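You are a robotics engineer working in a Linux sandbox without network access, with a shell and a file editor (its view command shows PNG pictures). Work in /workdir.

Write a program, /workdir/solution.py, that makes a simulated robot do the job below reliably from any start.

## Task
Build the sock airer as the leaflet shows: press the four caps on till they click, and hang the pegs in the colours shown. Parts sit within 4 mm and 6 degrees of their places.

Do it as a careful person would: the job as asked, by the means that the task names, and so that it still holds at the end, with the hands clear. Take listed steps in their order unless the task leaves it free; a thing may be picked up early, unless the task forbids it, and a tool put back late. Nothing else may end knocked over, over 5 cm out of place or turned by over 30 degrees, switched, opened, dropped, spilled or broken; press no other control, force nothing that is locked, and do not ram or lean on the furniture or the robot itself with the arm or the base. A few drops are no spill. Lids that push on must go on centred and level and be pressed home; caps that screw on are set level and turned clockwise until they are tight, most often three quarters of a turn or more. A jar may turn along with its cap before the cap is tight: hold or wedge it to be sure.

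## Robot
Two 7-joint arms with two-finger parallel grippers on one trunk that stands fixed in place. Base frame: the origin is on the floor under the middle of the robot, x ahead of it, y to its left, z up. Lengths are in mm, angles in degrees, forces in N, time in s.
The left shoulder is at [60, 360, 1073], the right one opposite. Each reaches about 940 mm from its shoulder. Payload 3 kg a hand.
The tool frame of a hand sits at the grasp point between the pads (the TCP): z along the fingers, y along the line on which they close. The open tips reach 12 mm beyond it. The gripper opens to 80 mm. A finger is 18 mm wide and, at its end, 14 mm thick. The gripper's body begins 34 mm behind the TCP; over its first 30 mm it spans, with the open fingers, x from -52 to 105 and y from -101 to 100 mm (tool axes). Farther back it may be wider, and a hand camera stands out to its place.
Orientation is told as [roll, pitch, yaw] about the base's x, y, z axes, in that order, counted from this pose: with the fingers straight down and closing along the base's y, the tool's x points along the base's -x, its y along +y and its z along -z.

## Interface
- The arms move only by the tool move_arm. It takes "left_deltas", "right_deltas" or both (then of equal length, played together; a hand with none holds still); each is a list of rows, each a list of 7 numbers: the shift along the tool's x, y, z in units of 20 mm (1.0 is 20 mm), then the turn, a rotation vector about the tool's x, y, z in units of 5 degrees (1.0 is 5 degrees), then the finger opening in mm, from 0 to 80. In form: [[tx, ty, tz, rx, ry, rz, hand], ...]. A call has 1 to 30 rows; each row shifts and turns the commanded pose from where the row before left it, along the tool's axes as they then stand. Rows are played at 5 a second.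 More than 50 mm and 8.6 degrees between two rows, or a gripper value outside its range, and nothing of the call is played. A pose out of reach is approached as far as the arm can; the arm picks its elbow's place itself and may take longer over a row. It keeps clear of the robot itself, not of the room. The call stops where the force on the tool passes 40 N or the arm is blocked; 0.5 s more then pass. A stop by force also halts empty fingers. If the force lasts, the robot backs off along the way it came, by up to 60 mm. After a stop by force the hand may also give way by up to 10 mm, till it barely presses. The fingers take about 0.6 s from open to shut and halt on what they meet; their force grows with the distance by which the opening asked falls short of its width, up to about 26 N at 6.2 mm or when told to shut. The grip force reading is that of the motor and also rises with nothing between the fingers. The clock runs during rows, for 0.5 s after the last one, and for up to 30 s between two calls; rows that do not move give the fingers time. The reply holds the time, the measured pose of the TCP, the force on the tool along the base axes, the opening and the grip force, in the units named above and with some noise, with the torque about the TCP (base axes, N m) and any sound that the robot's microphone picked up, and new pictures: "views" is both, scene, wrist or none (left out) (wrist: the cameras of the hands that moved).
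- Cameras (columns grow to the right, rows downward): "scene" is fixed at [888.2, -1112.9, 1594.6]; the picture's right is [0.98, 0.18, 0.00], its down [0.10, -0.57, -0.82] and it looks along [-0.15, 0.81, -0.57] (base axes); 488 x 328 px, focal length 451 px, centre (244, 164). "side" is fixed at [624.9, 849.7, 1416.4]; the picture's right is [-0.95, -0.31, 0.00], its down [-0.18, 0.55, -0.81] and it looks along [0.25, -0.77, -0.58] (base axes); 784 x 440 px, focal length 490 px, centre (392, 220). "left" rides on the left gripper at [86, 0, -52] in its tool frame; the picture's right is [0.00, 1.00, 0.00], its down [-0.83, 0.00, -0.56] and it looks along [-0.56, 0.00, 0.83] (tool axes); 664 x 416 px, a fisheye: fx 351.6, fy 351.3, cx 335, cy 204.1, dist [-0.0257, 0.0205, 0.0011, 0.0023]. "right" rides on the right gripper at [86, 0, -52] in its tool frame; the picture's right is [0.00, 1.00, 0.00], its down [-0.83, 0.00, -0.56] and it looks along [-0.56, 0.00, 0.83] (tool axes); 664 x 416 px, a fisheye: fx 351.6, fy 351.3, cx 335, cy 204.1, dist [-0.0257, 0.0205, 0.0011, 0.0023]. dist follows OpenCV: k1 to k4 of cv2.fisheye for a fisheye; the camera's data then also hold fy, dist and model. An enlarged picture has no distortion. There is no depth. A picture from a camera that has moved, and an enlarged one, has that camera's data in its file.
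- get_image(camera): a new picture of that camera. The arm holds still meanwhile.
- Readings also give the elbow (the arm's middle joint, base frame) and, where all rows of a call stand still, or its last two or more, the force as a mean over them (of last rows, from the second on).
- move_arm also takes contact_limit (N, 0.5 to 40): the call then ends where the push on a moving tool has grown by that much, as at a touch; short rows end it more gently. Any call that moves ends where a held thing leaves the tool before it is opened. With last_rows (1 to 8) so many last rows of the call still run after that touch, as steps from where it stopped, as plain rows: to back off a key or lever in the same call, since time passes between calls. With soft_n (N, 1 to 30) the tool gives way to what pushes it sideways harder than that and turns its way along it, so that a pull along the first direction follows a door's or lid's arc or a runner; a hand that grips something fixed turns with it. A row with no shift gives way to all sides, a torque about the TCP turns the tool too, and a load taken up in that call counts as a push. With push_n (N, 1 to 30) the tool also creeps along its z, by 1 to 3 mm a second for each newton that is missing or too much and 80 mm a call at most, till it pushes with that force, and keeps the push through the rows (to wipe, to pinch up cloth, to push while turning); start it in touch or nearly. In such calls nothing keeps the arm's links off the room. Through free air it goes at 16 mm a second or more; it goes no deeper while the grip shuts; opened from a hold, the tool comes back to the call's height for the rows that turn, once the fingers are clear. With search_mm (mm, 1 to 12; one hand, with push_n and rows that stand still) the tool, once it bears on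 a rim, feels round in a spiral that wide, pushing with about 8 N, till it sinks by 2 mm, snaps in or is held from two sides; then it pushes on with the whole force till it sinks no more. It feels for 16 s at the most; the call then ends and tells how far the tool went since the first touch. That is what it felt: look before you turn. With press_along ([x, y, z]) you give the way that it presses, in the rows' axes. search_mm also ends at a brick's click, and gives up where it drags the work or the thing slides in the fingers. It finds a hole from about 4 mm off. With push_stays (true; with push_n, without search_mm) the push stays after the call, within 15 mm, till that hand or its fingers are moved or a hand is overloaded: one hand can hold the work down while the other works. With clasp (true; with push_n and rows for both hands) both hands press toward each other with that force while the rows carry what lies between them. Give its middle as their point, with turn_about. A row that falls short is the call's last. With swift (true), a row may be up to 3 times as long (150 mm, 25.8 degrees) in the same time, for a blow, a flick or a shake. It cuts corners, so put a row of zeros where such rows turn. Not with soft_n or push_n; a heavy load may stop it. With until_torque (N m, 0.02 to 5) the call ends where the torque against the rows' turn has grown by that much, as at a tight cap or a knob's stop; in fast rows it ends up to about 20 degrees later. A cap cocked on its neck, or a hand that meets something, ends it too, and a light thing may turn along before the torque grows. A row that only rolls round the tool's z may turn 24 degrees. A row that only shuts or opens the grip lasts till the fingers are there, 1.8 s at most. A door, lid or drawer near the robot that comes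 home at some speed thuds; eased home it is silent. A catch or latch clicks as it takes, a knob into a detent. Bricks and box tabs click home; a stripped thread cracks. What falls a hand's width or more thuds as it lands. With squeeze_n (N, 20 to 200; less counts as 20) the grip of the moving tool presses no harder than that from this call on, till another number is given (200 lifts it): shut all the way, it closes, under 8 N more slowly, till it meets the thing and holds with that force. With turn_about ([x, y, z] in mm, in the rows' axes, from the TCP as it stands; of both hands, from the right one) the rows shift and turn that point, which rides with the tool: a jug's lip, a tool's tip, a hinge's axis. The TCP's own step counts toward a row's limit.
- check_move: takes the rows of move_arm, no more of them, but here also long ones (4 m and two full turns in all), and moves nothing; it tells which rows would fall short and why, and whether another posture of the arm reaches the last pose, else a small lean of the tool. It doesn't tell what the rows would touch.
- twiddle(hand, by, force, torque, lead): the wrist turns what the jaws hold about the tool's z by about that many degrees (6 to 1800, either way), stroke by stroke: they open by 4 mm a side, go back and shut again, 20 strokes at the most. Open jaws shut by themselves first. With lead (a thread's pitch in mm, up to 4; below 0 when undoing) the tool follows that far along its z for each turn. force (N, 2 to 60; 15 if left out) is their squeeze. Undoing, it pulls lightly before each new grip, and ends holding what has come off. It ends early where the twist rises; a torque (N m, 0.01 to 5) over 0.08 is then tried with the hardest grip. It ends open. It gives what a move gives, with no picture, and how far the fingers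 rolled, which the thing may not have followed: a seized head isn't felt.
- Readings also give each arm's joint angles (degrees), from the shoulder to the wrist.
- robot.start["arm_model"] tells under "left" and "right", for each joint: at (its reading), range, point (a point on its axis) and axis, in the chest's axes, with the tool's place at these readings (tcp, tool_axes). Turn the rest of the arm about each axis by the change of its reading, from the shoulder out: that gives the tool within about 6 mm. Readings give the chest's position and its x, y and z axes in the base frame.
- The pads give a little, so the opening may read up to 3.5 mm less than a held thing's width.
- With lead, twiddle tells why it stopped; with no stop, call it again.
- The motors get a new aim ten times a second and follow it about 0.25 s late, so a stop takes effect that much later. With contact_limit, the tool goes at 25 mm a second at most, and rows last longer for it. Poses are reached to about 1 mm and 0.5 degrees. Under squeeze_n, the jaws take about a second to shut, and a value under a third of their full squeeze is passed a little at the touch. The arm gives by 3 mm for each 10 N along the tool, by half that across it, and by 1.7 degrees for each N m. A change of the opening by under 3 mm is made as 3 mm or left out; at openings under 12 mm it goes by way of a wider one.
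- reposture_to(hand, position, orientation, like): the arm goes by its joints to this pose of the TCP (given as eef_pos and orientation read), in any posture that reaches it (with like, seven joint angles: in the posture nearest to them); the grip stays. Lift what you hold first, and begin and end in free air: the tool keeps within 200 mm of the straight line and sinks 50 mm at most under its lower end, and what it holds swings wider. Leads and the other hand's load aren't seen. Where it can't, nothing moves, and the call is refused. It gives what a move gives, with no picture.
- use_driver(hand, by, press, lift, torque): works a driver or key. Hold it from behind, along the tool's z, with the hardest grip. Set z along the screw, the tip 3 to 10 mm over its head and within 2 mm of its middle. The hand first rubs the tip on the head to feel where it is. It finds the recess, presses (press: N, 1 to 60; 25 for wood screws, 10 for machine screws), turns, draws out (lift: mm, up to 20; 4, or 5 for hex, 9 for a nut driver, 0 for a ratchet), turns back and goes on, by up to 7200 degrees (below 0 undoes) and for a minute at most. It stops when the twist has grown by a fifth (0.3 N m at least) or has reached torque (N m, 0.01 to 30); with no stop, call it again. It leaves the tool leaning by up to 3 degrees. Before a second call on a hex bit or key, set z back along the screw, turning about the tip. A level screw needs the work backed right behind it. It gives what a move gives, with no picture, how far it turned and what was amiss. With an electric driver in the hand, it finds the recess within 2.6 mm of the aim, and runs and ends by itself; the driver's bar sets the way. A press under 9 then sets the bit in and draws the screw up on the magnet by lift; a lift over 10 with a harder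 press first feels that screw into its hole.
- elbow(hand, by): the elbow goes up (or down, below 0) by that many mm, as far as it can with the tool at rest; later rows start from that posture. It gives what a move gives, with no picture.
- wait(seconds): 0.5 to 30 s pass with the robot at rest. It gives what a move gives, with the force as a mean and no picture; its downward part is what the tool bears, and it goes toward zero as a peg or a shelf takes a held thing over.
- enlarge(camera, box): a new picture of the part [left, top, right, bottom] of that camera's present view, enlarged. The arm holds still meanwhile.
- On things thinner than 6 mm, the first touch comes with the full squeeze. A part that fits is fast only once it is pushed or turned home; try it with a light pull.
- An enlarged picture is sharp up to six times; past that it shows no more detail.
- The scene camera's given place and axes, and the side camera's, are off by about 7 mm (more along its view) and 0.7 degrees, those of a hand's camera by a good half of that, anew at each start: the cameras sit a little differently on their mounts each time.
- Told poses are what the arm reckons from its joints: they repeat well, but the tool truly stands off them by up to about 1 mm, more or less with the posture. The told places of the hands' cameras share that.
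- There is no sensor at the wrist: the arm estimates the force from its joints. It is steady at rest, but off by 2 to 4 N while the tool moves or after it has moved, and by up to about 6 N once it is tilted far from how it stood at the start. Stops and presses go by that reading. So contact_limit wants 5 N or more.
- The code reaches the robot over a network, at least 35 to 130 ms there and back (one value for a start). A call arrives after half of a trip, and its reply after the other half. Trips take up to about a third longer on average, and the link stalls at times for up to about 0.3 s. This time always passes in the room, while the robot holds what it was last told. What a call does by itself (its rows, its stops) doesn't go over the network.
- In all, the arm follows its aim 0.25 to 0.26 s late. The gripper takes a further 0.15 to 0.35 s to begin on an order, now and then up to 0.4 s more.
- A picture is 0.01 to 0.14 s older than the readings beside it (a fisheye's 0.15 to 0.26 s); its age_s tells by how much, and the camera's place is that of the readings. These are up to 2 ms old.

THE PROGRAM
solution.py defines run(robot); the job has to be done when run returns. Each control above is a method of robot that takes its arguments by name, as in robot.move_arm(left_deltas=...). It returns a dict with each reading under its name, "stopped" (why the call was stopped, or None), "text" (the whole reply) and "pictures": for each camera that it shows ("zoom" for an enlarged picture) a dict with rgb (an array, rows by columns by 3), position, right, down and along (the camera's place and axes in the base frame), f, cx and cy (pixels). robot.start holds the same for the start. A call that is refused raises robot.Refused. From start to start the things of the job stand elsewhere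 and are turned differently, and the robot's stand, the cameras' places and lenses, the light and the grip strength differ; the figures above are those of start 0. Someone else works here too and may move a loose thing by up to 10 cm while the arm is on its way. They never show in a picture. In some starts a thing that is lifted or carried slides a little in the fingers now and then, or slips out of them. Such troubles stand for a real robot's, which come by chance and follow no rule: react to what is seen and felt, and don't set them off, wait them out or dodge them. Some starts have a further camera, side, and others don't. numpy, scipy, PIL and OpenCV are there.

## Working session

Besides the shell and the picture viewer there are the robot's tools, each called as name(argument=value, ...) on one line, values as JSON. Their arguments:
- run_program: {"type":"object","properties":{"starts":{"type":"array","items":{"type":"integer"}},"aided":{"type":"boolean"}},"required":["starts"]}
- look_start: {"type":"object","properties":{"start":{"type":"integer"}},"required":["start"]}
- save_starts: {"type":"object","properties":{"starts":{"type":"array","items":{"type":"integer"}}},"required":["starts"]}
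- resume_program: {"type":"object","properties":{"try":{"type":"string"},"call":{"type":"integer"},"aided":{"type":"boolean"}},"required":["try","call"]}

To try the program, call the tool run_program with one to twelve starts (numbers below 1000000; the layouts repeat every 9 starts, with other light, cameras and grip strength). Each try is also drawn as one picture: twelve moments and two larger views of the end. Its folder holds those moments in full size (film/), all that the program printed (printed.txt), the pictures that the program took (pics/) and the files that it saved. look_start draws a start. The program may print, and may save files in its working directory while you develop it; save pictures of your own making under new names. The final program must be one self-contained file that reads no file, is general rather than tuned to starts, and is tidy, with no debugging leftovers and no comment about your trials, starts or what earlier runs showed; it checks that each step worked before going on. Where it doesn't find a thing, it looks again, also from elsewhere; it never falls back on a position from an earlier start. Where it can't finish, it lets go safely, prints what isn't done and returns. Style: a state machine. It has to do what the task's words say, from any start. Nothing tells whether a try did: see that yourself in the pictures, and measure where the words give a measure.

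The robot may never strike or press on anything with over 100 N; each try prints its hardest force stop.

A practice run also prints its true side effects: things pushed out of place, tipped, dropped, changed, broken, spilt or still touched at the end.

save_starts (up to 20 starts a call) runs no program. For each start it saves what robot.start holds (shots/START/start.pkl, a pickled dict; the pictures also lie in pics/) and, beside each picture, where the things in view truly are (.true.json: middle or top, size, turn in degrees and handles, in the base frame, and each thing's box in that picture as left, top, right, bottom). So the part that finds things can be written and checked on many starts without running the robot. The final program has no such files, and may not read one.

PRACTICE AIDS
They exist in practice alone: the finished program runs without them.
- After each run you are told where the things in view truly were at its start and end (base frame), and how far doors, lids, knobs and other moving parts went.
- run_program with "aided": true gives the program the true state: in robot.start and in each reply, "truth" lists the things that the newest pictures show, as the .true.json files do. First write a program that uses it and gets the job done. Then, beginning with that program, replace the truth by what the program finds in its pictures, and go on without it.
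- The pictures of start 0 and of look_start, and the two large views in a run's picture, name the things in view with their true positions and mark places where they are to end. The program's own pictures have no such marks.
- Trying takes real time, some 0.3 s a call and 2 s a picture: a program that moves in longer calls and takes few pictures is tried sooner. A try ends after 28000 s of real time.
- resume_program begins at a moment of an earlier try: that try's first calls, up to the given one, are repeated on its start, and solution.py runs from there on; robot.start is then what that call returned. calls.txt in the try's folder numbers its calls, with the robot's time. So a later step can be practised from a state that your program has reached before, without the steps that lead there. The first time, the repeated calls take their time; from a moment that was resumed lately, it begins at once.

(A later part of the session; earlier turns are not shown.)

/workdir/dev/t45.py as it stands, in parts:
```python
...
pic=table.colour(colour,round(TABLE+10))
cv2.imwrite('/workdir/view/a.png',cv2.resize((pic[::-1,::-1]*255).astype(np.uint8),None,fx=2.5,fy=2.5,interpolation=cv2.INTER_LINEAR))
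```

```bash
cd /workdir/dev; cat > pm.py <<'EOF'
"""pm.py run cols width n... : montage of the run's own pictures (by picture number)"""
import sys,glob,cv2,numpy as np
run,cols,w=sys.argv[1].replace('_','_start'),int(sys.argv[2]),int(sys.argv[3]); ims=[]
for n in sys.argv[4:]:
    f=sorted(glob.glob('/workdir/runs/%s/pics/%03d_*.png'%(run,int(n))))[0]
    im=cv2.imread(f); im=cv2.resize(im,(w,w*416//664),interpolation=cv2.INTER_AREA); cv2.putText(im,n,(4,16),0,.55,(0,255,255),2); ims.append(im)
while len(ims)%cols: ims.append(0*ims[0])
cv2.imwrite('/workdir/view/a.png',np.vstack([np.hstack(ims[i:i+cols]) for i in range(0,len(ims),cols)]))
EOF
python3 pm.py 036_501 3 500 373 382 417 424 447 497 499 522 524 526 552 554 576 587 607 615 635 643 645 647 677; cat ../runs/036_start501/pics/587_right.json
```

```text
{"position": [637.1, -218.0, 943.2], "right": [-0.9666, -0.2562, -0.001], "down": [0.0167, -0.0669, 0.9976], "along": [-0.2557, 0.9643, 0.0689], "f": 351.6, "cx": 335.0, "cy": 204.1, "fy": 351.3, "dist": [-0.0257, 0.0205, 0.0011, 0.0023], "model": "fisheye", "age_s": 0.21}
```

View /workdir/view/a.png

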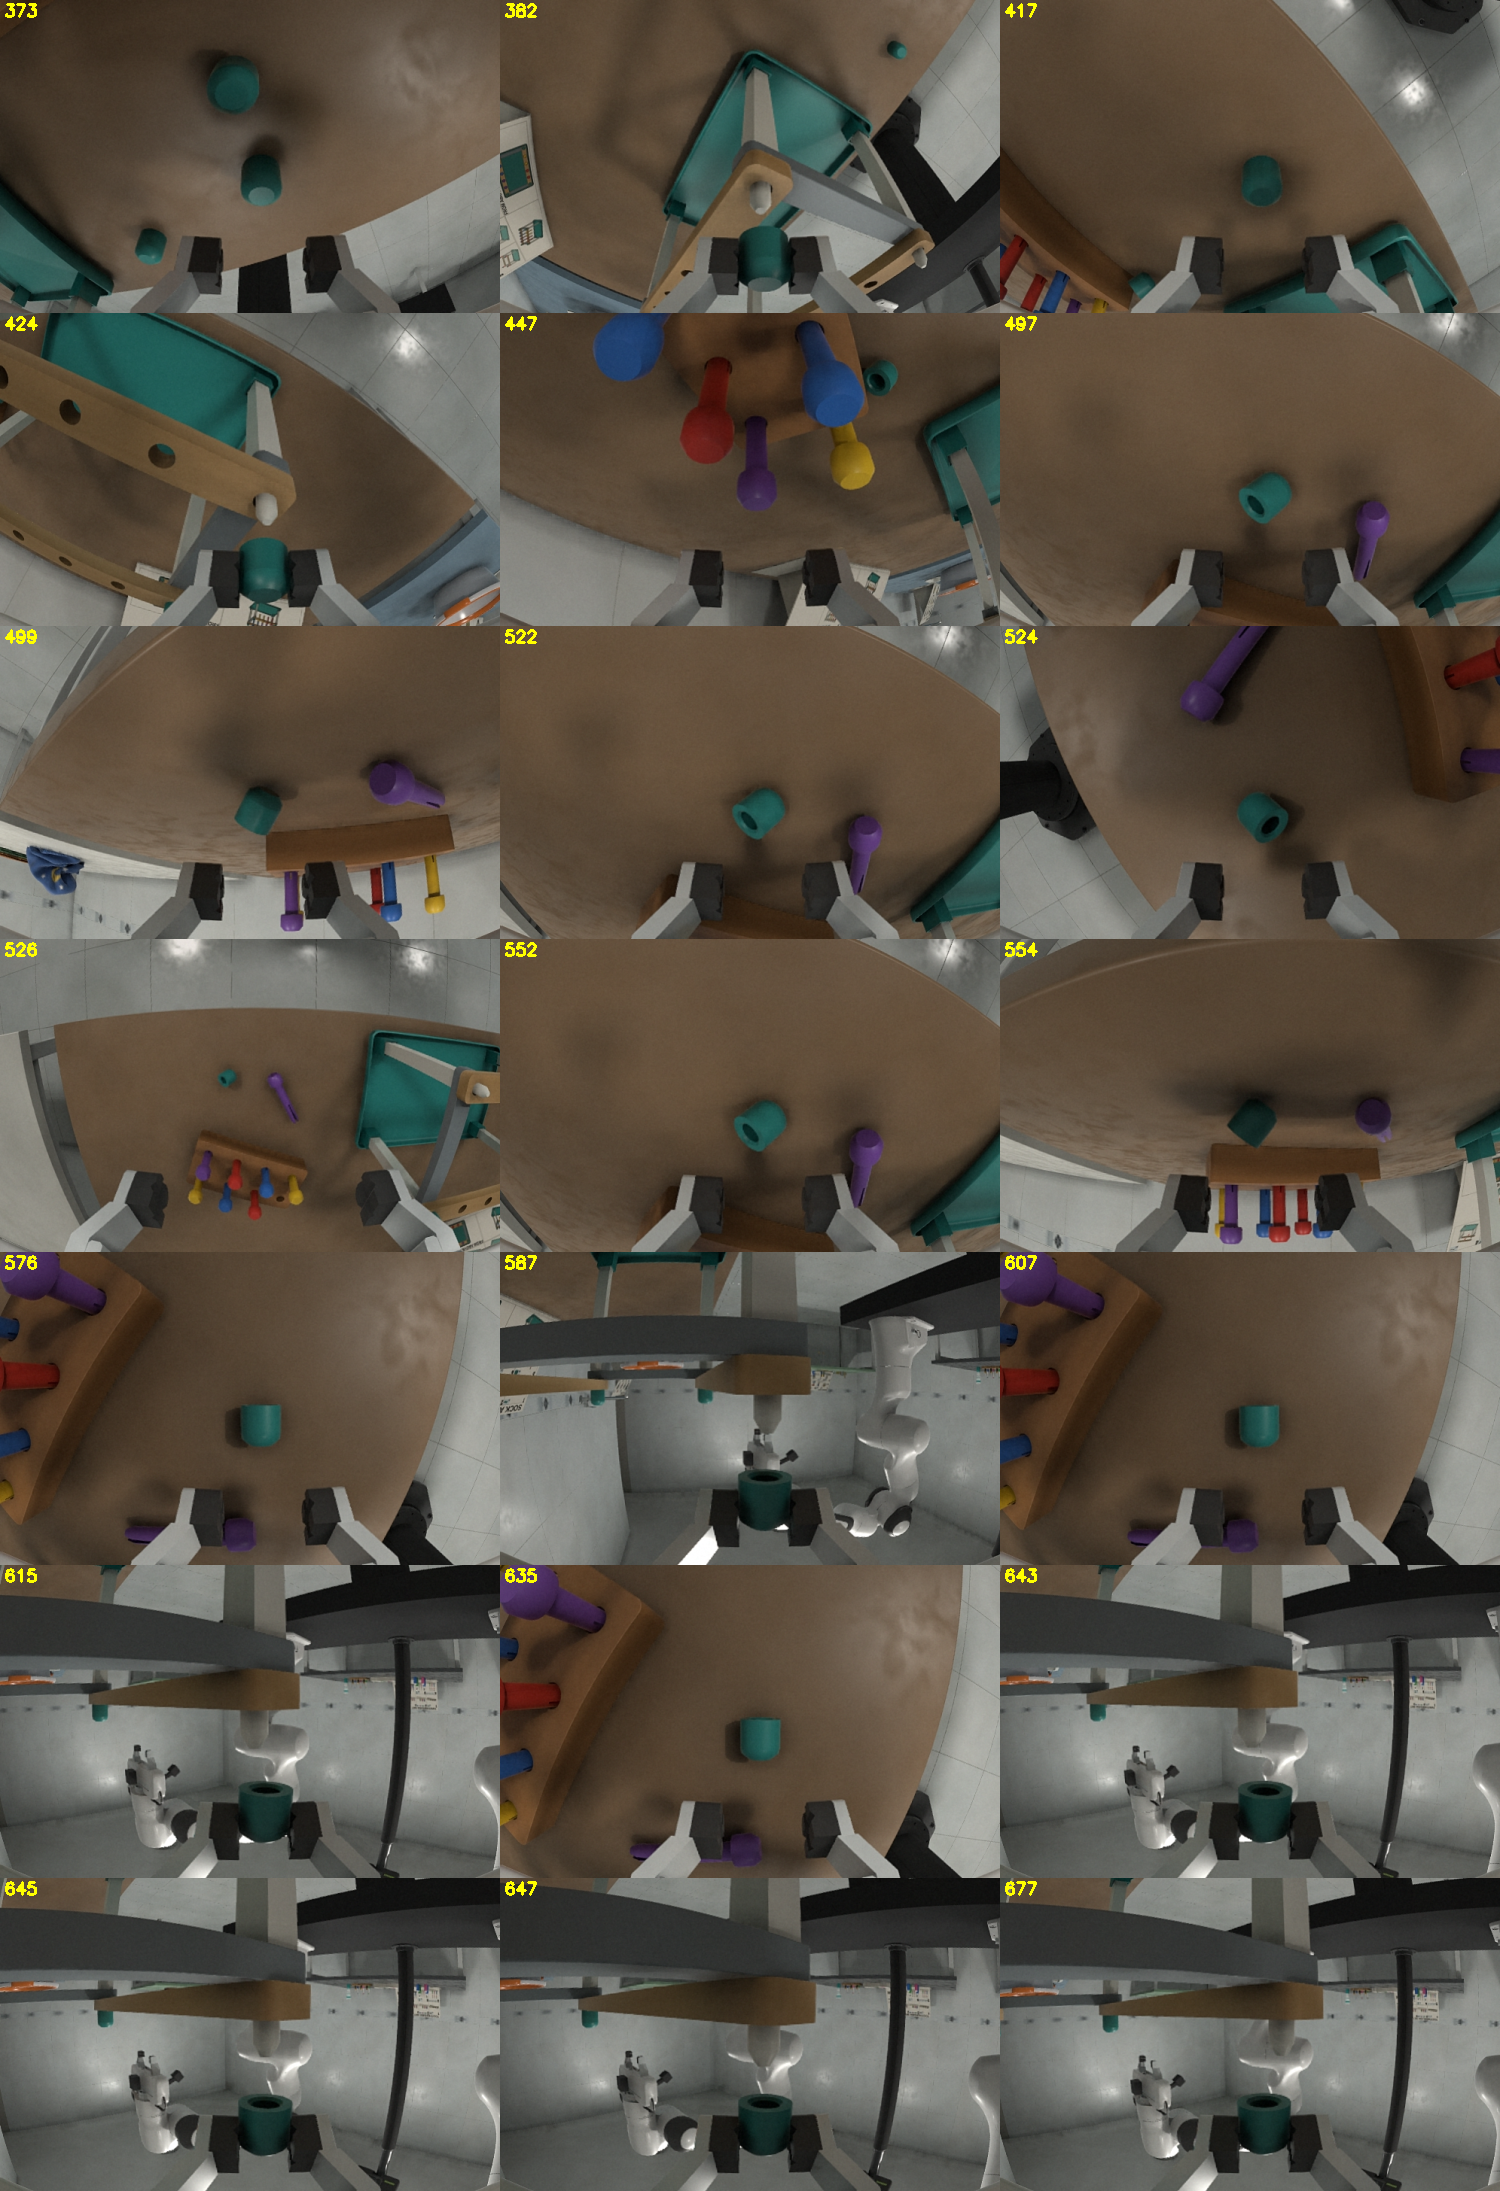

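```bash
cd /workdir; cat src/c_shapes.py src/f_finding.py
```

```text
# --------------------------------------------------------------------------
# The parts of the kit
# --------------------------------------------------------------------------

TABLE = 740.0
TRAY_HALF = np.array([95.8, 151.0])
TRAY_FLOOR, TRAY_RIM, SOCKET_TOP = 6.0, 16.6, 35.8
SOCKET_X, SOCKET_Y, SOCKET_HALF, MOUTH_HALF = 73.0, 128.0, 11.4, 8.3
LEG_SHOULDER, LEG_LENGTH = 174.0, 212.0
SLAT = 12.0           # thickness of rails and bars
PEG_HOLES = (75.0, 25.0, -25.0, -75.0)
PEG_NECK, PEG_LENGTH, PEG_IN_BLOCK = 68.0, 84.0, 4.0
CAP_HEIGHT = 19.5
BLOCK_HEIGHT, BLOCK_MARGIN = 32.0, 21.0
LEAFLET_HEIGHT = 270.0
ROWS = {"far": SOCKET_X, "near": -SOCKET_X}
SIDES = {"right": -SOCKET_Y, "left": SOCKET_Y}

# Colours as log(R/G) and log(B/G) less those of the table, and how far they may stray.
COLOURS = {
    "table": (0.0, 0.0, 0.10), "teal": (-1.05, 0.21, 0.62), "white": (-0.20, 0.20, 0.15),
    "grey": (-0.27, 0.28, 0.17), "wood": (0.03, -0.15, 0.11), "red": (0.90, 0.10, 0.42),
    "yellow": (0.03, -1.05, 0.55), "purple": (0.17, 0.85, 0.36), "blue": (-0.58, 0.73, 0.36)}
PEG_COLOURS = ("red", "yellow", "purple", "blue")
PEG_FADE = {"red": 0.2, "yellow": 0.55, "purple": 0.25, "blue": 0.4}      # the likeness that is left on a peg's outline


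def ring(radius, z, centre=(0, 0), count=32):
    angles = np.linspace(0, 2 * np.pi, count, endpoint=False)
    return np.c_[centre[0] + radius * np.cos(angles), centre[1] + radius * np.sin(angles), np.full(count, z)]


def lathe(*profile):
    return np.vstack([ring(radius, z) for radius, z in profile])


def rounded(half_x, half_y, radius, z):
    """The corners of a rectangle with rounded corners, counter-clockwise."""
    arcs = []
    for quarter, (sx, sy) in enumerate(((1, 1), (-1, 1), (-1, -1), (1, -1))):
        angles = np.radians(90 * quarter + np.linspace(0, 90, 5))
        arcs.append(np.c_[sx * (half_x - radius) + radius * np.cos(angles),
                          sy * (half_y - radius) + radius * np.sin(angles), np.full(5, z)])
    return np.vstack(arcs)


def along_loop(corners, spacing):
    """Evenly spaced points on a closed line, and its tangents there."""
    loop = np.vstack([corners, corners[:1]])
    steps = np.diff(loop, axis=0)
    run = np.r_[0, np.cumsum(np.linalg.norm(steps, axis=1))]
    at = np.arange(spacing / 2, run[-1], spacing)
    index = np.searchsorted(run, at) - 1
    return loop[index] + unit(steps[index]) * (at - run[index])[:, None], unit(steps[index])


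def face_edges(loops):
    """Edge points of a flat face, as rows of point, way out of the face, and face normal."""
    rows = []
    for corners, spacing, is_hole, normal in loops:
        points, tangents = along_loop(corners, spacing)
        out = np.cross(tangents, UP) * (-1 if is_hole else 1)
        rows.append(np.c_[points, out, np.tile(normal, (len(points), 1))])
    return np.vstack(rows)


@dataclass
class Shape:
    """What a part looks like and how much room it takes, in its own frame."""
    solids: list                 # convex pieces, for the outline
    boxes: list                  # for clearances and lines of sight
    creases: np.ndarray = field(default_factory=lambda: np.zeros((0, 9)))
    axis: int = 2                # the long axis, or the axis of a round part
    width: float = 0.0           # across the fingers

    def __post_init__(self):
        self.corners = np.vstack(self.solids or [self.creases[:, :3]])
        self.centre = (self.corners.min(0) + self.corners.max(0)) / 2
        skins = [place(pose, grid(*[np.linspace(-h, h, max(2, int(h / 7) + 1)) for h in half]))
                 for pose, half in self.boxes]
        self.skin = np.vstack(skins or [self.corners])
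        self.length = np.ptp(self.corners[:, self.axis])
        self.core = self.centre + np.outer(np.linspace(-0.45, 0.45, 19), self.length * np.eye(3)[self.axis])


def tiles(corners, along_x, along_y):
    """Cuts a slab into pieces, which stay convex in a fisheye's picture."""
    xs, ys = (np.linspace(corners[:, k].min(), corners[:, k].max(), n + 1) for k, n in enumerate((along_x, along_y)))
    return [np.unique(np.clip(corners, (xs[i], ys[j], -1e3), (xs[i + 1], ys[j + 1], 1e3)), axis=0)
            for i in range(along_x) for j in range(along_y)]


def slat_shape(half_length, half_width, holes):
    loops = []
    for side in (1, -1):
        z = side * SLAT / 2
        loops.append((rounded(half_length, half_width, 6, z), 4.0, False, side * UP))
        loops += [(ring(radius, z, (x, 0)), 1.3, True, side * UP) for x, radius in holes]
    body = np.vstack([rounded(half_length, half_width, 6, z) for z in (-SLAT / 2, SLAT / 2)])
    bulk = box((-half_length, half_length), (-half_width, half_width), (-SLAT / 2, SLAT / 2))
    return Shape(tiles(body, 5, 1), [bulk], face_edges(loops), axis=0, width=2 * half_width)


def socket_edges():
    """The edges round a socket's top, and those at the foot of the chamfer in its mouth."""
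    rows = []
    for out in map(direction, (0, 90, 180, 270)):
        across = np.linspace(-0.9, 0.9, 14)[:, None] * np.cross(UP, out)
        rows.append(np.c_[SOCKET_HALF * (out + across) + SOCKET_TOP * UP, np.tile((*-UP, *out), (14, 1))])
        rows.append(np.c_[MOUTH_HALF * (out + across) + (SOCKET_TOP - 1.7) * UP,
                          np.tile((*-out, *unit(UP - out)), (14, 1))])
    return np.vstack(rows)


def base_shape():
    hx, hy = TRAY_HALF
    levels = ((3.5, 0.0), (2.6, 2.0), (0.0, TRAY_RIM - 1.2), (1.0, TRAY_RIM))
    tray = np.vstack([rounded(hx - inset, hy - inset, 11 - inset, z) for inset, z in levels])
    solids, creases = tiles(tray, 3, 5), []
    boxes = [box((-hx, hx), (-hy, hy), (0, TRAY_FLOOR))]
    for side in (1, -1):
        boxes.append(box((side * (hx - 3), side * hx), (-hy, hy), (0, TRAY_RIM)))
        boxes.append(box((-hx, hx), (side * (hy - 3), side * hy), (0, TRAY_RIM)))
    for x, y in grid((SOCKET_X, -SOCKET_X), (SOCKET_Y, -SOCKET_Y)):
        xs, ys = (x - SOCKET_HALF, x + SOCKET_HALF), (y - SOCKET_HALF, y + SOCKET_HALF)
        solids.append(grid(xs, ys, (TRAY_FLOOR, SOCKET_TOP)))
        boxes.append(box(xs, ys, (0, SOCKET_TOP)))
        creases.append(socket_edges() + np.r_[x, y, np.zeros(7)])
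    return Shape(solids, boxes, np.vstack(creases), axis=1)


def leg_shape():
    def square(half, *heights):
        return grid((-half, half), (-half, half), heights)
    solids = [np.vstack([square(6, 0), square(8, 3, 60)]), square(8, 60, 120), square(8, 120, LEG_SHOULDER),
              lathe((5, LEG_SHOULDER), (5, LEG_LENGTH - 6), (1.9, LEG_LENGTH))]
    boxes = [box((-8, 8), (-8, 8), (0, LEG_SHOULDER)), box((-5, 5), (-5, 5), (LEG_SHOULDER, LEG_LENGTH))]
    return Shape(solids, boxes, width=16.0)


def peg_shape(sunk=0.0):
    tip = ((5.9, sunk),) if sunk else ((3.2, 0), (5, 4), (5.9, 9))
    solids = [lathe(*tip, (5.9, PEG_NECK)),
              lathe((8.8, PEG_NECK), (10, PEG_NECK + 2), (10, PEG_LENGTH - 4.6), (7, PEG_LENGTH))]
    boxes = [box((-5.5, 5.5), (-5.5, 5.5), (0, PEG_NECK)), box((-9.5, 9.5), (-9.5, 9.5), (PEG_NECK, PEG_LENGTH))]
    return Shape(solids, boxes, width=20.0)


def cap_shape():
    solid = lathe((9.9, 0), (9.9, CAP_HEIGHT - 4.2), (8.6, CAP_HEIGHT - 1.7), (6.7, CAP_HEIGHT))
    bore = face_edges([(ring(6, 0), 1.3, True, -UP)])
    return Shape([solid], [box((-9.5, 9.5), (-9.5, 9.5), (0, CAP_HEIGHT))], bore, width=20.0)


def finger_shape(opening):
    """The edges of the black pads and grey fingers; the way out leads to the darker side."""
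    edges = (((9, 9.45, -4.7), (9, 9.45, 8.3), -Y), ((9, 14.25, -4.7), (9, 14.25, 8.3), Y),
             ((9, 2.5, 9.3), (9, 8.4, 9.3), -UP), ((9, 10.4, 9.3), (9, 13.2, 9.3), UP),
             ((-9, 3, -5.6), (-9, 7.5, -5.6), UP), ((9, 16.7, -7.55), (9, 24.7, -20.05), (0, 0.84, 0.54)))
    rows = []
    for start, end, out in edges:
        points = np.linspace(start, end, int(np.linalg.norm(np.subtract(end, start)) / 0.7))
        rows.append(np.c_[points + opening / 2 * Y, np.tile((*out, *X), (len(points), 1))])
    rows = np.vstack(rows)
    return Shape([], [], np.vstack([rows, rows * np.tile((1, -1, 1), 3)]))


SHAPES = {
    "base": base_shape(), "leg": leg_shape(), "peg": peg_shape(), "cap": cap_shape(),
    "rail": slat_shape(86, 11, [(SOCKET_X, 5.7), (-SOCKET_X, 5.7)]),
    "bar": slat_shape(141, 13, [(SOCKET_Y, 5.5), (-SOCKET_Y, 5.5)] + [(x, 6.4) for x in PEG_HOLES])}
PEG_ABOVE_BLOCK = peg_shape(BLOCK_HEIGHT - PEG_IN_BLOCK)
KIT_COLOURS = {"base": "teal", "leg": "white", "rail": "grey", "bar": "wood", "cap": "teal"}


# How a part can rest on a level surface: its pose above that surface.
ON_ITS_SIDE = turn(Y, -90)
RESTING = {
    "base": [np.eye(4)], "rail": [pose_of(SLAT / 2 * UP)], "bar": [pose_of(SLAT / 2 * UP)],
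    "leg": [pose_of((LEG_LENGTH / 2, 0, 8), ON_ITS_SIDE)],
    "cap": [np.eye(4), pose_of((CAP_HEIGHT / 2, 0, 10), ON_ITS_SIDE), pose_of(CAP_HEIGHT * UP, turn(Y, 180))],
    "peg": [pose_of(PEG_IN_BLOCK * UP), pose_of((PEG_LENGTH / 2, 0, 5.5), turn(Y, -86.3))]}
# What the hand cannot turn right onto its side is let go at a tilt, and tips over.
TIPPING_CAP = pose_of((8, 0, 16.5), turn(Y, -120))
TIPPING_PEG = pose_of((24, 0, 2), turn(Y, -35))
LAID_DOWN = {**RESTING, "cap": RESTING["cap"][:2] + [TIPPING_CAP], "peg": RESTING["peg"][1:] + [TIPPING_PEG]}


@dataclass(eq=False)
class Part:
    kind: str
    colour: str
    pose: np.ndarray
    askew: bool = False      # it has fallen on something, and is not level on the table

    @property
    def shape(self):
        return SHAPES[self.kind]

    @property
    def centre(self):
        return place(self.pose, self.shape.centre)

    @property
    def boxes(self):
        return placed_boxes(self.pose, self.shape.boxes)

    @property
    def skin(self):
        return place(self.pose, self.shape.skin)

    @property
    def core(self):
        return place(self.pose, self.shape.core)

    @property
    def upright(self):
        return self.pose[2, 2] > 0.9

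    @property
    def in_block(self):
        return self.kind == "peg" and self.upright and not self.askew

    @property
    def off_level(self):
        """How far the part is from resting on the table."""
        return min(np.abs(self.core - place(resting, self.shape.core) - TABLE)[:, 2].max() for resting in RESTING[self.kind])

    def is_like(self, other):
        return (self.kind, self.colour) == (other.kind, other.colour)

# --------------------------------------------------------------------------
# Finding the parts on the table
# --------------------------------------------------------------------------

CELL = 2.5
MAP_CORNER = np.array([470.0, -720.0])
MAP_SIZE = (264, 576)
MAP_CELLS = MAP_CORNER + CELL * np.moveaxis(np.indices(MAP_SIZE), 0, -1)
FLAT = (10, 10, 0.01, 0.01, 0.01, 6)       # the freedom of a part that lies on the table
FREE = (10, 10, 10, 8, 8, 8)
ACROSS = (5, 5, 1.5, 2, 2, 4)              # in a camera's axes
UPRIGHT = (10, 10, 0.01, 0.01, 0.01, 0.01)
LEANING = (10, 10, 0.01, 1, 1, 0.01)       # a peg has play in the block


def cells_of(points):
    """The map's row and column under each point."""
    cells = np.rint((np.asarray(points)[..., :2] - MAP_CORNER) / CELL).astype(int)
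    return tuple(np.moveaxis(np.clip(cells, 0, np.subtract(MAP_SIZE, 1)), -1, 0))


class Sight:
    """A view's tones, and how far it sees before the hand or a known thing is in the way."""

    def __init__(self, view, blockers):
        self.view, self.tone = view, view.tone_image(0.7)
        self.pixels = np.dstack(np.meshgrid(*[np.arange(1, n, 3) for n in view.size]))
        self.rays = view.rays(self.pixels)
        self.range = self.range_to(view.hand + list(blockers))

    def range_to(self, boxes):
        hits = Boxes(boxes).first_hit(self.view.eye, self.rays.reshape(-1, 3), 1.5)
        return hits.reshape(self.rays.shape[:2]).astype(np.float32)

    def at(self, image, pixels):
        """The nearest values in an image of any scale."""
        columns, rows = np.moveaxis(np.clip((pixels + 0.5) / self.view.size, 0, 0.9999), -1, 0)
        return image[(rows * image.shape[0]).astype(int), (columns * image.shape[1]).astype(int)]

    def sees(self, points, pixels):
        in_front = np.linalg.norm(points - self.view.eye, axis=-1) < self.at(self.range, pixels) + 2
        return in_front & self.view.frames(pixels, 1)

    def weight(self, points, pixels):
        """How much this view's word counts at these points."""
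        offsets = self.view.eye - points
        return self.sees(points, pixels) * (400 * np.maximum(offsets[..., 2], 0) / np.sum(offsets ** 2, axis=-1)) ** 3


class TableMap:
    """The table as seen from straight above, put together from several views."""

    def __init__(self, views, blockers=()):
        self.views, self.blockers = views, list(blockers)
        self.sights = [Sight(view, blockers) for view in views]
        self.levels = {}
        self.seen = self.weight() > 1e-3
        self.bare = opened(self.seen & (self.colour("table", TABLE) > 0.3), 9)
        if not self.bare.any():
            raise Trouble("the table is not in view")
        _, labels = cv2.connectedComponents(opened(self.bare | ~self.seen, 5))
        self.bare &= labels == np.bincount(labels[self.bare > 0]).argmax()
        self.table = cv2.fillConvexPoly(np.zeros(MAP_SIZE, np.uint8), cv2.convexHull(cv2.findNonZero(self.bare)), 1)

    def level(self, z):
        """For each view, the tones on this level and how much they count."""
        if z not in self.levels:
            points = np.dstack([MAP_CELLS, np.full(MAP_SIZE, z)])
            self.levels[z] = []
            for sight in self.sights:
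                pixels = sight.view.pixels(points)
                tone, weight = sight.view.sample(pixels, sight.tone), sight.weight(points, pixels)
                self.levels[z].append((tone, weight.astype(np.float32)))
        return self.levels[z]

    def weight(self, z=TABLE):
        return sum(weight for _, weight in self.level(z))

    def colour(self, name, z):
        return sum(likeness(tone, name) * weight for tone, weight in self.level(z)) / (self.weight(z) + 1e-9)

    def guesses(self, kind, colour, resting, count):
        """The poses at which the part's footprint best covers its colour."""
        corners = place(resting, SHAPES[kind].corners)
        standing = kind == "peg" and resting[2, 2] > 0.9
        level = TABLE + (corners[:, 2].max() - 8 if standing else min(corners[:, 2].max() * 0.6, 10))
        picture = self.colour(colour, round(level)).astype(np.float32)
        reach = int(np.linalg.norm(corners[:, :2], axis=1).max() / CELL) + 7
        is_round = kind in ("cap", "peg") and abs(resting[2, 2]) > 0.9
        yaws = [0] if is_round else np.arange(-90, 90, min(30, 180 / round(reach / 1.4)))
        scores = []
        for yaw in yaws:
            hull = cv2.convexHull(np.rint(16 * (corners @ turn(UP, yaw).T / CELL + reach)[:, 1::-1]).astype(np.int32))
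            inside = cv2.fillConvexPoly(np.zeros((2 * reach + 1,) * 2, np.uint8), hull, 1, shift=4)
            away, depth = (cv2.distanceTransform(mask, cv2.DIST_L2, 3) for mask in (1 - inside, inside))
            core, fringe = depth > 1.2, (away > 1.5) & (away < 4.5)
            scores.append(cv2.filter2D(picture, -1, core / core.sum() - fringe / fringe.sum(), borderType=0))
        best, which = np.max(scores, axis=0) * self.table, np.argmax(scores, axis=0)
        peaks = np.argwhere((best == cv2.dilate(best, np.ones((9, 9), np.uint8))) & (best > 0.2))
        peaks = sorted(map(tuple, peaks), key=lambda cell: -best[cell])[:count]
        ends = (0,) if is_round or kind in ("base", "rail", "bar") else (0, 180)
        return [flat_pose(*MAP_CELLS[cell], TABLE, yaws[which[cell]] + end) @ resting for cell in peaks for end in ends]

    def sight_weights(self, part):
        """How well each view shows the part."""
        return np.array([sight.weight(part.skin, sight.view.pixels(part.skin)).mean() for sight in self.sights])

    def examine(self, part, reach=7.0):
        """Fits the part in the views that show it well, and marks how sure it is, from 0 to 1."""
        weights = np.sqrt(self.sight_weights(part))
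        chosen = [k for k in np.argsort(-weights)[:2] if weights[k] >= 0.4 * weights.max()]
        fits = [refit(part, self.views[k], reach, self.blockers) for k in chosen]
        marks = [(fit.support + coverage(self.views[k], visible_shape(part), fit.pose, part.colour, self.blockers)) / 2
                 for k, fit in zip(chosen, fits)]
        weights = weights[chosen] * [fit.seen for fit in fits] + 1e-9
        part.pose = fits[int(np.argmax(marks * weights))].pose
        return np.average(marks, weights=weights)

    def find(self, kind, colour, count, resting):
        """Parts of this kind with their marks; false ones may be among them."""
        parts = [Part(kind, colour, guess) for guess in self.guesses(kind, colour, resting, count + 4)]
        return [(part, self.examine(part)) for part in parts]

    def cloud(self, colour, known):
        """The points in space that have this colour in every view that shows them, known parts aside."""
        cells, heights = MAP_CELLS[::2, ::2][self.table[::2, ::2] > 0], TABLE + np.arange(4, 240, 6)
        points = np.c_[np.repeat(cells, len(heights), axis=0), np.tile(heights, len(cells))]
        votes = np.zeros(len(points), int)
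        inner = cv2.erode(self.table, np.ones((9, 9), np.uint8), borderValue=0)
        for sight in self.sights:
            pixels = sight.view.pixels(points)
            alike = cv2.dilate(opened(likeness(sight.tone, colour) > 0.3, 3), np.ones((3, 3), np.uint8))
            on_table = sight.view.on_level(sight.pixels, TABLE)
            telling = inner[cells_of(on_table)] & (sight.range_to(known) > 2e3)
            seen = sight.sees(points, pixels)
            keep = (sight.at(alike, pixels) > 0) | ~seen
            points, votes = points[keep], (votes + (seen & sight.at(telling, pixels)))[keep]
        return points[votes >= 2]

    def free_guesses(self, kind, points):
        """Poses of a part along the line that runs through most of these points."""
        if len(points) < 5:
            return []
        shape, chance = SHAPES[kind], np.random.default_rng(0)
        points = chance.permutation(points)[:1500]
        starts, ends = chance.choice(points, (2, 600))
        ways, offsets = unit(ends - starts), points - ((starts + ends) / 2)[:, None]
        along = np.einsum("kna,ka->kn", offsets, ways)
        within = (np.sum(offsets ** 2, axis=2) - along ** 2 < (shape.width / 2 + 3) ** 2) & (np.abs(along) < shape.length / 2)
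        inliers = points[within[np.argmax(within.sum(1) * np.any(ways, axis=1))]]
        if len(inliers) < 5:
            return []
        centre = inliers.mean(0)
        way = np.linalg.svd(inliers - centre, full_matrices=False)[2][0]
        along = (points - centre) @ way
        along = along[np.sum((points - centre) ** 2, axis=1) - along ** 2 < (shape.width / 2 + 3) ** 2]
        low, high = np.percentile(along[np.abs(along) < shape.length], (1, 99))
        middles = {round(at / 8) * 8 for at in (low + shape.length / 2, (low + high) / 2, high - shape.length / 2)}
        lying = RESTING[kind][kind in ("cap", "peg")][:3, :3]
        level = turn(UP, heading(way)) @ turn(Y, angle_between(way, UP) - 90)
        spins = ([turn(X, roll) for roll in (0, -35, 35, 90)] if kind in ("rail", "bar") else
                 [turn(UP, end) @ turn(X, roll) for end in (0, 180) for roll in ((0, 45) if kind == "leg" else (0,))])
        return [pose_of(centre + middle * way, level @ spin @ lying) @ pose_of(-shape.centre)
                for middle in middles for spin in spins]

    def examine_in_space(self, part, slack):
        """Fits the part in its best views at once, which tells its height too, and marks it."""
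        weights = self.sight_weights(part)
        views = [self.views[k] for k in np.argsort(-weights)[:4] if weights[k] > 0.05 * weights.max()]
        if len(views) < 2:
            return 0.0 if part.askew else self.examine(part)
        shape = visible_shape(part)
        part.pose = fit_shape([(view, shape) for view in views], part.colour, part.pose, slack, 10,
                              blockers=self.blockers).pose
        fits = [fit_shape([(view, shape)], part.colour, part.pose, (0.5, 0.5, 0.5, 0.2, 0.2, 0.2), 1.5,
                          blockers=self.blockers) for view in views]
        marks = [fit.support + coverage(view, shape, part.pose, part.colour, self.blockers) for view, fit in zip(views, fits)]
        return np.average(marks, weights=[fit.seen + 1e-9 for fit in fits]) / 2

    def shadiest_spot(self, base, things):
        """The spot on the tray's floor where its even light is most broken, these things aside, and how much."""
        xs, ys = (np.arange(3 - half, half - 3, 2) for half in TRAY_HALF)
        points = place(base.pose, grid(xs, ys, (TRAY_FLOOR + CAP_HEIGHT / 2,))).reshape(len(xs), len(ys), 3)
        total = weights = 0
        for sight in self.sights:
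            pixels = sight.view.pixels(points)
            tone = sight.view.sample(pixels, sight.tone)
            clear = (sight.at(sight.range_to(things + sight.view.hand), pixels) > 2e3) & sight.view.frames(pixels, 2)
            clear = cv2.erode((clear & (likeness(tone, "teal") > 0.5)).astype(np.float32), np.ones((3, 3)))
            light = np.exp(tone[..., 2] / 2)
            detail = blurred(light, clear, 1) - blurred(light, clear, 2.5)
            for axis in (1, 0):       # the rims cast straight shadows
                detail -= np.ma.median(np.ma.array(detail, mask=clear == 0), axis, keepdims=True).filled(0)
            weight = clear * np.sqrt(sight.weight(points, pixels))
            total, weights = total + weight * np.log1p(blurred(np.abs(detail), clear, 2) / 0.0012), weights + weight
        shading = blurred(total / (weights + 1e-9), weights / (np.median(weights) + 1e-9), 2.5, 0.1)
        return points.reshape(-1, 3)[shading.argmax()], shading.max()

    def share_of(self, colour, points):
        """How much of this colour the views show at these points."""
        alike, total = 0.0, 1e-3
        for sight in self.sights:
            pixels = sight.view.pixels(points)
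            weights = sight.weight(points, pixels)
            alike, total = alike + weights @ likeness(sight.at(sight.tone, pixels), colour), total + weights.sum()
        return alike / total

    def ground(self):
        """How far each cell is from the table's edge or the leaflet, and boxes round the leaflet."""
        light = sum(tone[..., 2] * weight for tone, weight in self.level(TABLE)) > 0
        _, labels = cv2.connectedComponents(opened(self.table & self.seen & ~self.bare, 17))
        walls = []
        for label in np.flatnonzero(np.bincount(labels[light], minlength=1)[1:] * CELL ** 2 > 12000) + 1:
            cells = MAP_CELLS[labels == label]
            for y in np.arange(cells[:, 1].min(), cells[:, 1].max(), 50):
                xs = cells[np.abs(cells[:, 1] - y - 25) <= 25, 0]
                walls.append(box((xs.min(), xs.max() + 100), (y, y + 50), (TABLE, TABLE + LEAFLET_HEIGHT)))
        to_walls = Boxes(walls).distance(np.dstack([MAP_CELLS, np.full(MAP_SIZE, TABLE + 50)]))
        return np.clip(to_walls, 0, CELL * cv2.distanceTransform(self.table, cv2.DIST_L2, 5)), walls


def opened(mask, size):
    return cv2.morphologyEx(mask.astype(np.uint8), cv2.MORPH_OPEN, np.ones((size, size), np.uint8))


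def blurred(image, weights, width, doubt=1e-3):
    return cv2.GaussianBlur(image * weights, (0, 0), width) / (cv2.GaussianBlur(weights, (0, 0), width) + doubt)


def commonest_tone(view):
    """The tone that most of the table has in this view."""
    points = grid(np.arange(600, 960, 8), np.arange(-550, 550, 8), (TABLE,))
    pixels = view.pixels(points)
    found = tones(view.sample(pixels[view.frames(pixels) & ~Boxes(view.hand).hide(view.eye, points, 2)]))
    tone = np.median(found, axis=0)
    for _ in range(3):
        tone = np.median(found[np.linalg.norm(found[:, :2] - tone[:2], axis=1) < 0.15], axis=0)
    return tone


def visible_shape(part):
    return PEG_ABOVE_BLOCK if part.in_block else part.shape


def refit(part, view, reach, blockers=()):
    """Fits a loose part in one view, near where it is thought to be."""
    sights = [(view, visible_shape(part))]
    if part.askew:
        return fit_shape(sights, part.colour, part.pose, ACROSS, reach, view.pose[:3, :3], blockers=blockers)
    if part.in_block:
        head = (PEG_NECK + PEG_LENGTH) / 2 * UP
        fit = fit_shape(sights, part.colour, part.pose, LEANING, reach, pivot=place(part.pose, head), blockers=blockers)
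        return replace(fit, pose=shifted(part.pose, place(fit.pose, head) - place(part.pose, head)))
    slack = UPRIGHT if part.kind == "cap" and abs(part.pose[2, 2]) > 0.9 else FLAT
    lengthwise = turn(UP, heading(part.pose[:3, part.shape.axis]))
    return fit_shape(sights, part.colour, part.pose, slack, reach, lengthwise, blockers=blockers)


def refit_closely(part, view, blockers):
    """Fits a part before it is grasped, and tries the poses that are easily mistaken for its own."""
    as_known, poses = refit(part, view, 7, blockers), []
    if part.kind == "cap":
        foot = part.centre - CAP_HEIGHT / 2 * UP
        poses = [flat_pose(*foot, yaw) @ resting
                 for resting, yaws in zip(RESTING["cap"], ([0], range(0, 360, 30), [0])) for yaw in yaws]
    elif part.kind != "peg" and as_known.firm[0] < 0.5:
        poses = [shifted(as_known.pose, by * as_known.pose[:3, part.shape.axis]) for by in range(-105, 110, 14)]

    def merit(fit):
        return fit.seen * (fit.support - 0.6)

    best = max([refit(replace(part, pose=pose), view, 5, blockers) for pose in poses], key=merit, default=as_known)
    return best if merit(best) > merit(as_known) + 4 and best.good(0.7) else as_known


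def overlap(a, b):
    """The larger share of either part that lies in the other."""
    return max(np.mean(Boxes(p.boxes).distance(q.core) < 2.5) for p, q in ((a, b), (b, a)))


def block_round(pegs):
    """The peg block, as a box round the pegs that stand in it."""
    centre, size, yaw = cv2.minAreaRect(np.array([peg.pose[:2, 3] for peg in pegs], np.float32))
    half = np.r_[np.array(size) / 2 + BLOCK_MARGIN, BLOCK_HEIGHT / 2]
    return [(flat_pose(*centre, TABLE + BLOCK_HEIGHT / 2, yaw), half)]


# --------------------------------------------------------------------------
# Reading the leaflet
# --------------------------------------------------------------------------

def plan_windows(view):
    """Windows round the teal patches on paper, the largest first: one is the plan from above."""
    tone = view.tone_image()
    paper = likeness(tone, "white") > 0.3
    _, _, stats, _ = cv2.connectedComponentsWithStats(opened(likeness(tone, "teal") > 0.5, 3))
    windows = []
    for left, top, width, height, area in sorted(stats[1:], key=lambda row: -row[4]):
        middle, half = np.array([left + width / 2, top + height / 2]), 0.85 * max(width, height) + 8
        low, high = np.maximum(middle - half, 0).astype(int), np.minimum(middle + half, view.size).astype(int)
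        if area > 80 and paper[low[1]:high[1], low[0]:high[0]].mean() > 0.3:
            windows.append((*low, *high))
    return windows[:3]


def read_plan(view):
    """Each bar's peg colours from left to right, if this view shows the plan; else None."""
    tone = view.tone_image(1.5)
    inked = opened(tone[..., 2] < np.percentile(tone[..., 2], 85) - 0.35, 7)
    _, labels = cv2.connectedComponents(inked)
    label = labels[view.size[1] // 2, view.size[0] // 2]
    if not label:
        return None
    pixels = np.argwhere(labels == label)[::5, ::-1].astype(np.float32)
    rays = view.rays(pixels)
    up_and_left = np.c_[np.arcsin(rays[:, 2]), np.arctan2(rays[:, 1], rays[:, 0])]
    signs = grid((1, -1), (1, -1))
    corners = pixels[np.argmax(up_and_left / up_and_left.std(0) @ signs.T, axis=0)]
    onto = cv2.getPerspectiveTransform((signs * (TRAY_HALF - 3)).astype(np.float32), corners)

    def colour_at(x, y):
        spots = cv2.perspectiveTransform(ring(4, 0, (x, y), 8)[None, :, :2], onto)[0]
        found = np.median(view.sample(spots, tone), axis=0)
        return max(COLOURS, key=lambda name: likeness(found, name))

    rows = {row: [colour_at(x, y) for y in PEG_HOLES] for row, x in ROWS.items()}
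    has_caps = all(colour_at(x, y) == "teal" for x, y in signs * (SOCKET_X, SOCKET_Y))
    return rows if has_caps and set(rows["far"] + rows["near"]) <= set(PEG_COLOURS) else None
```

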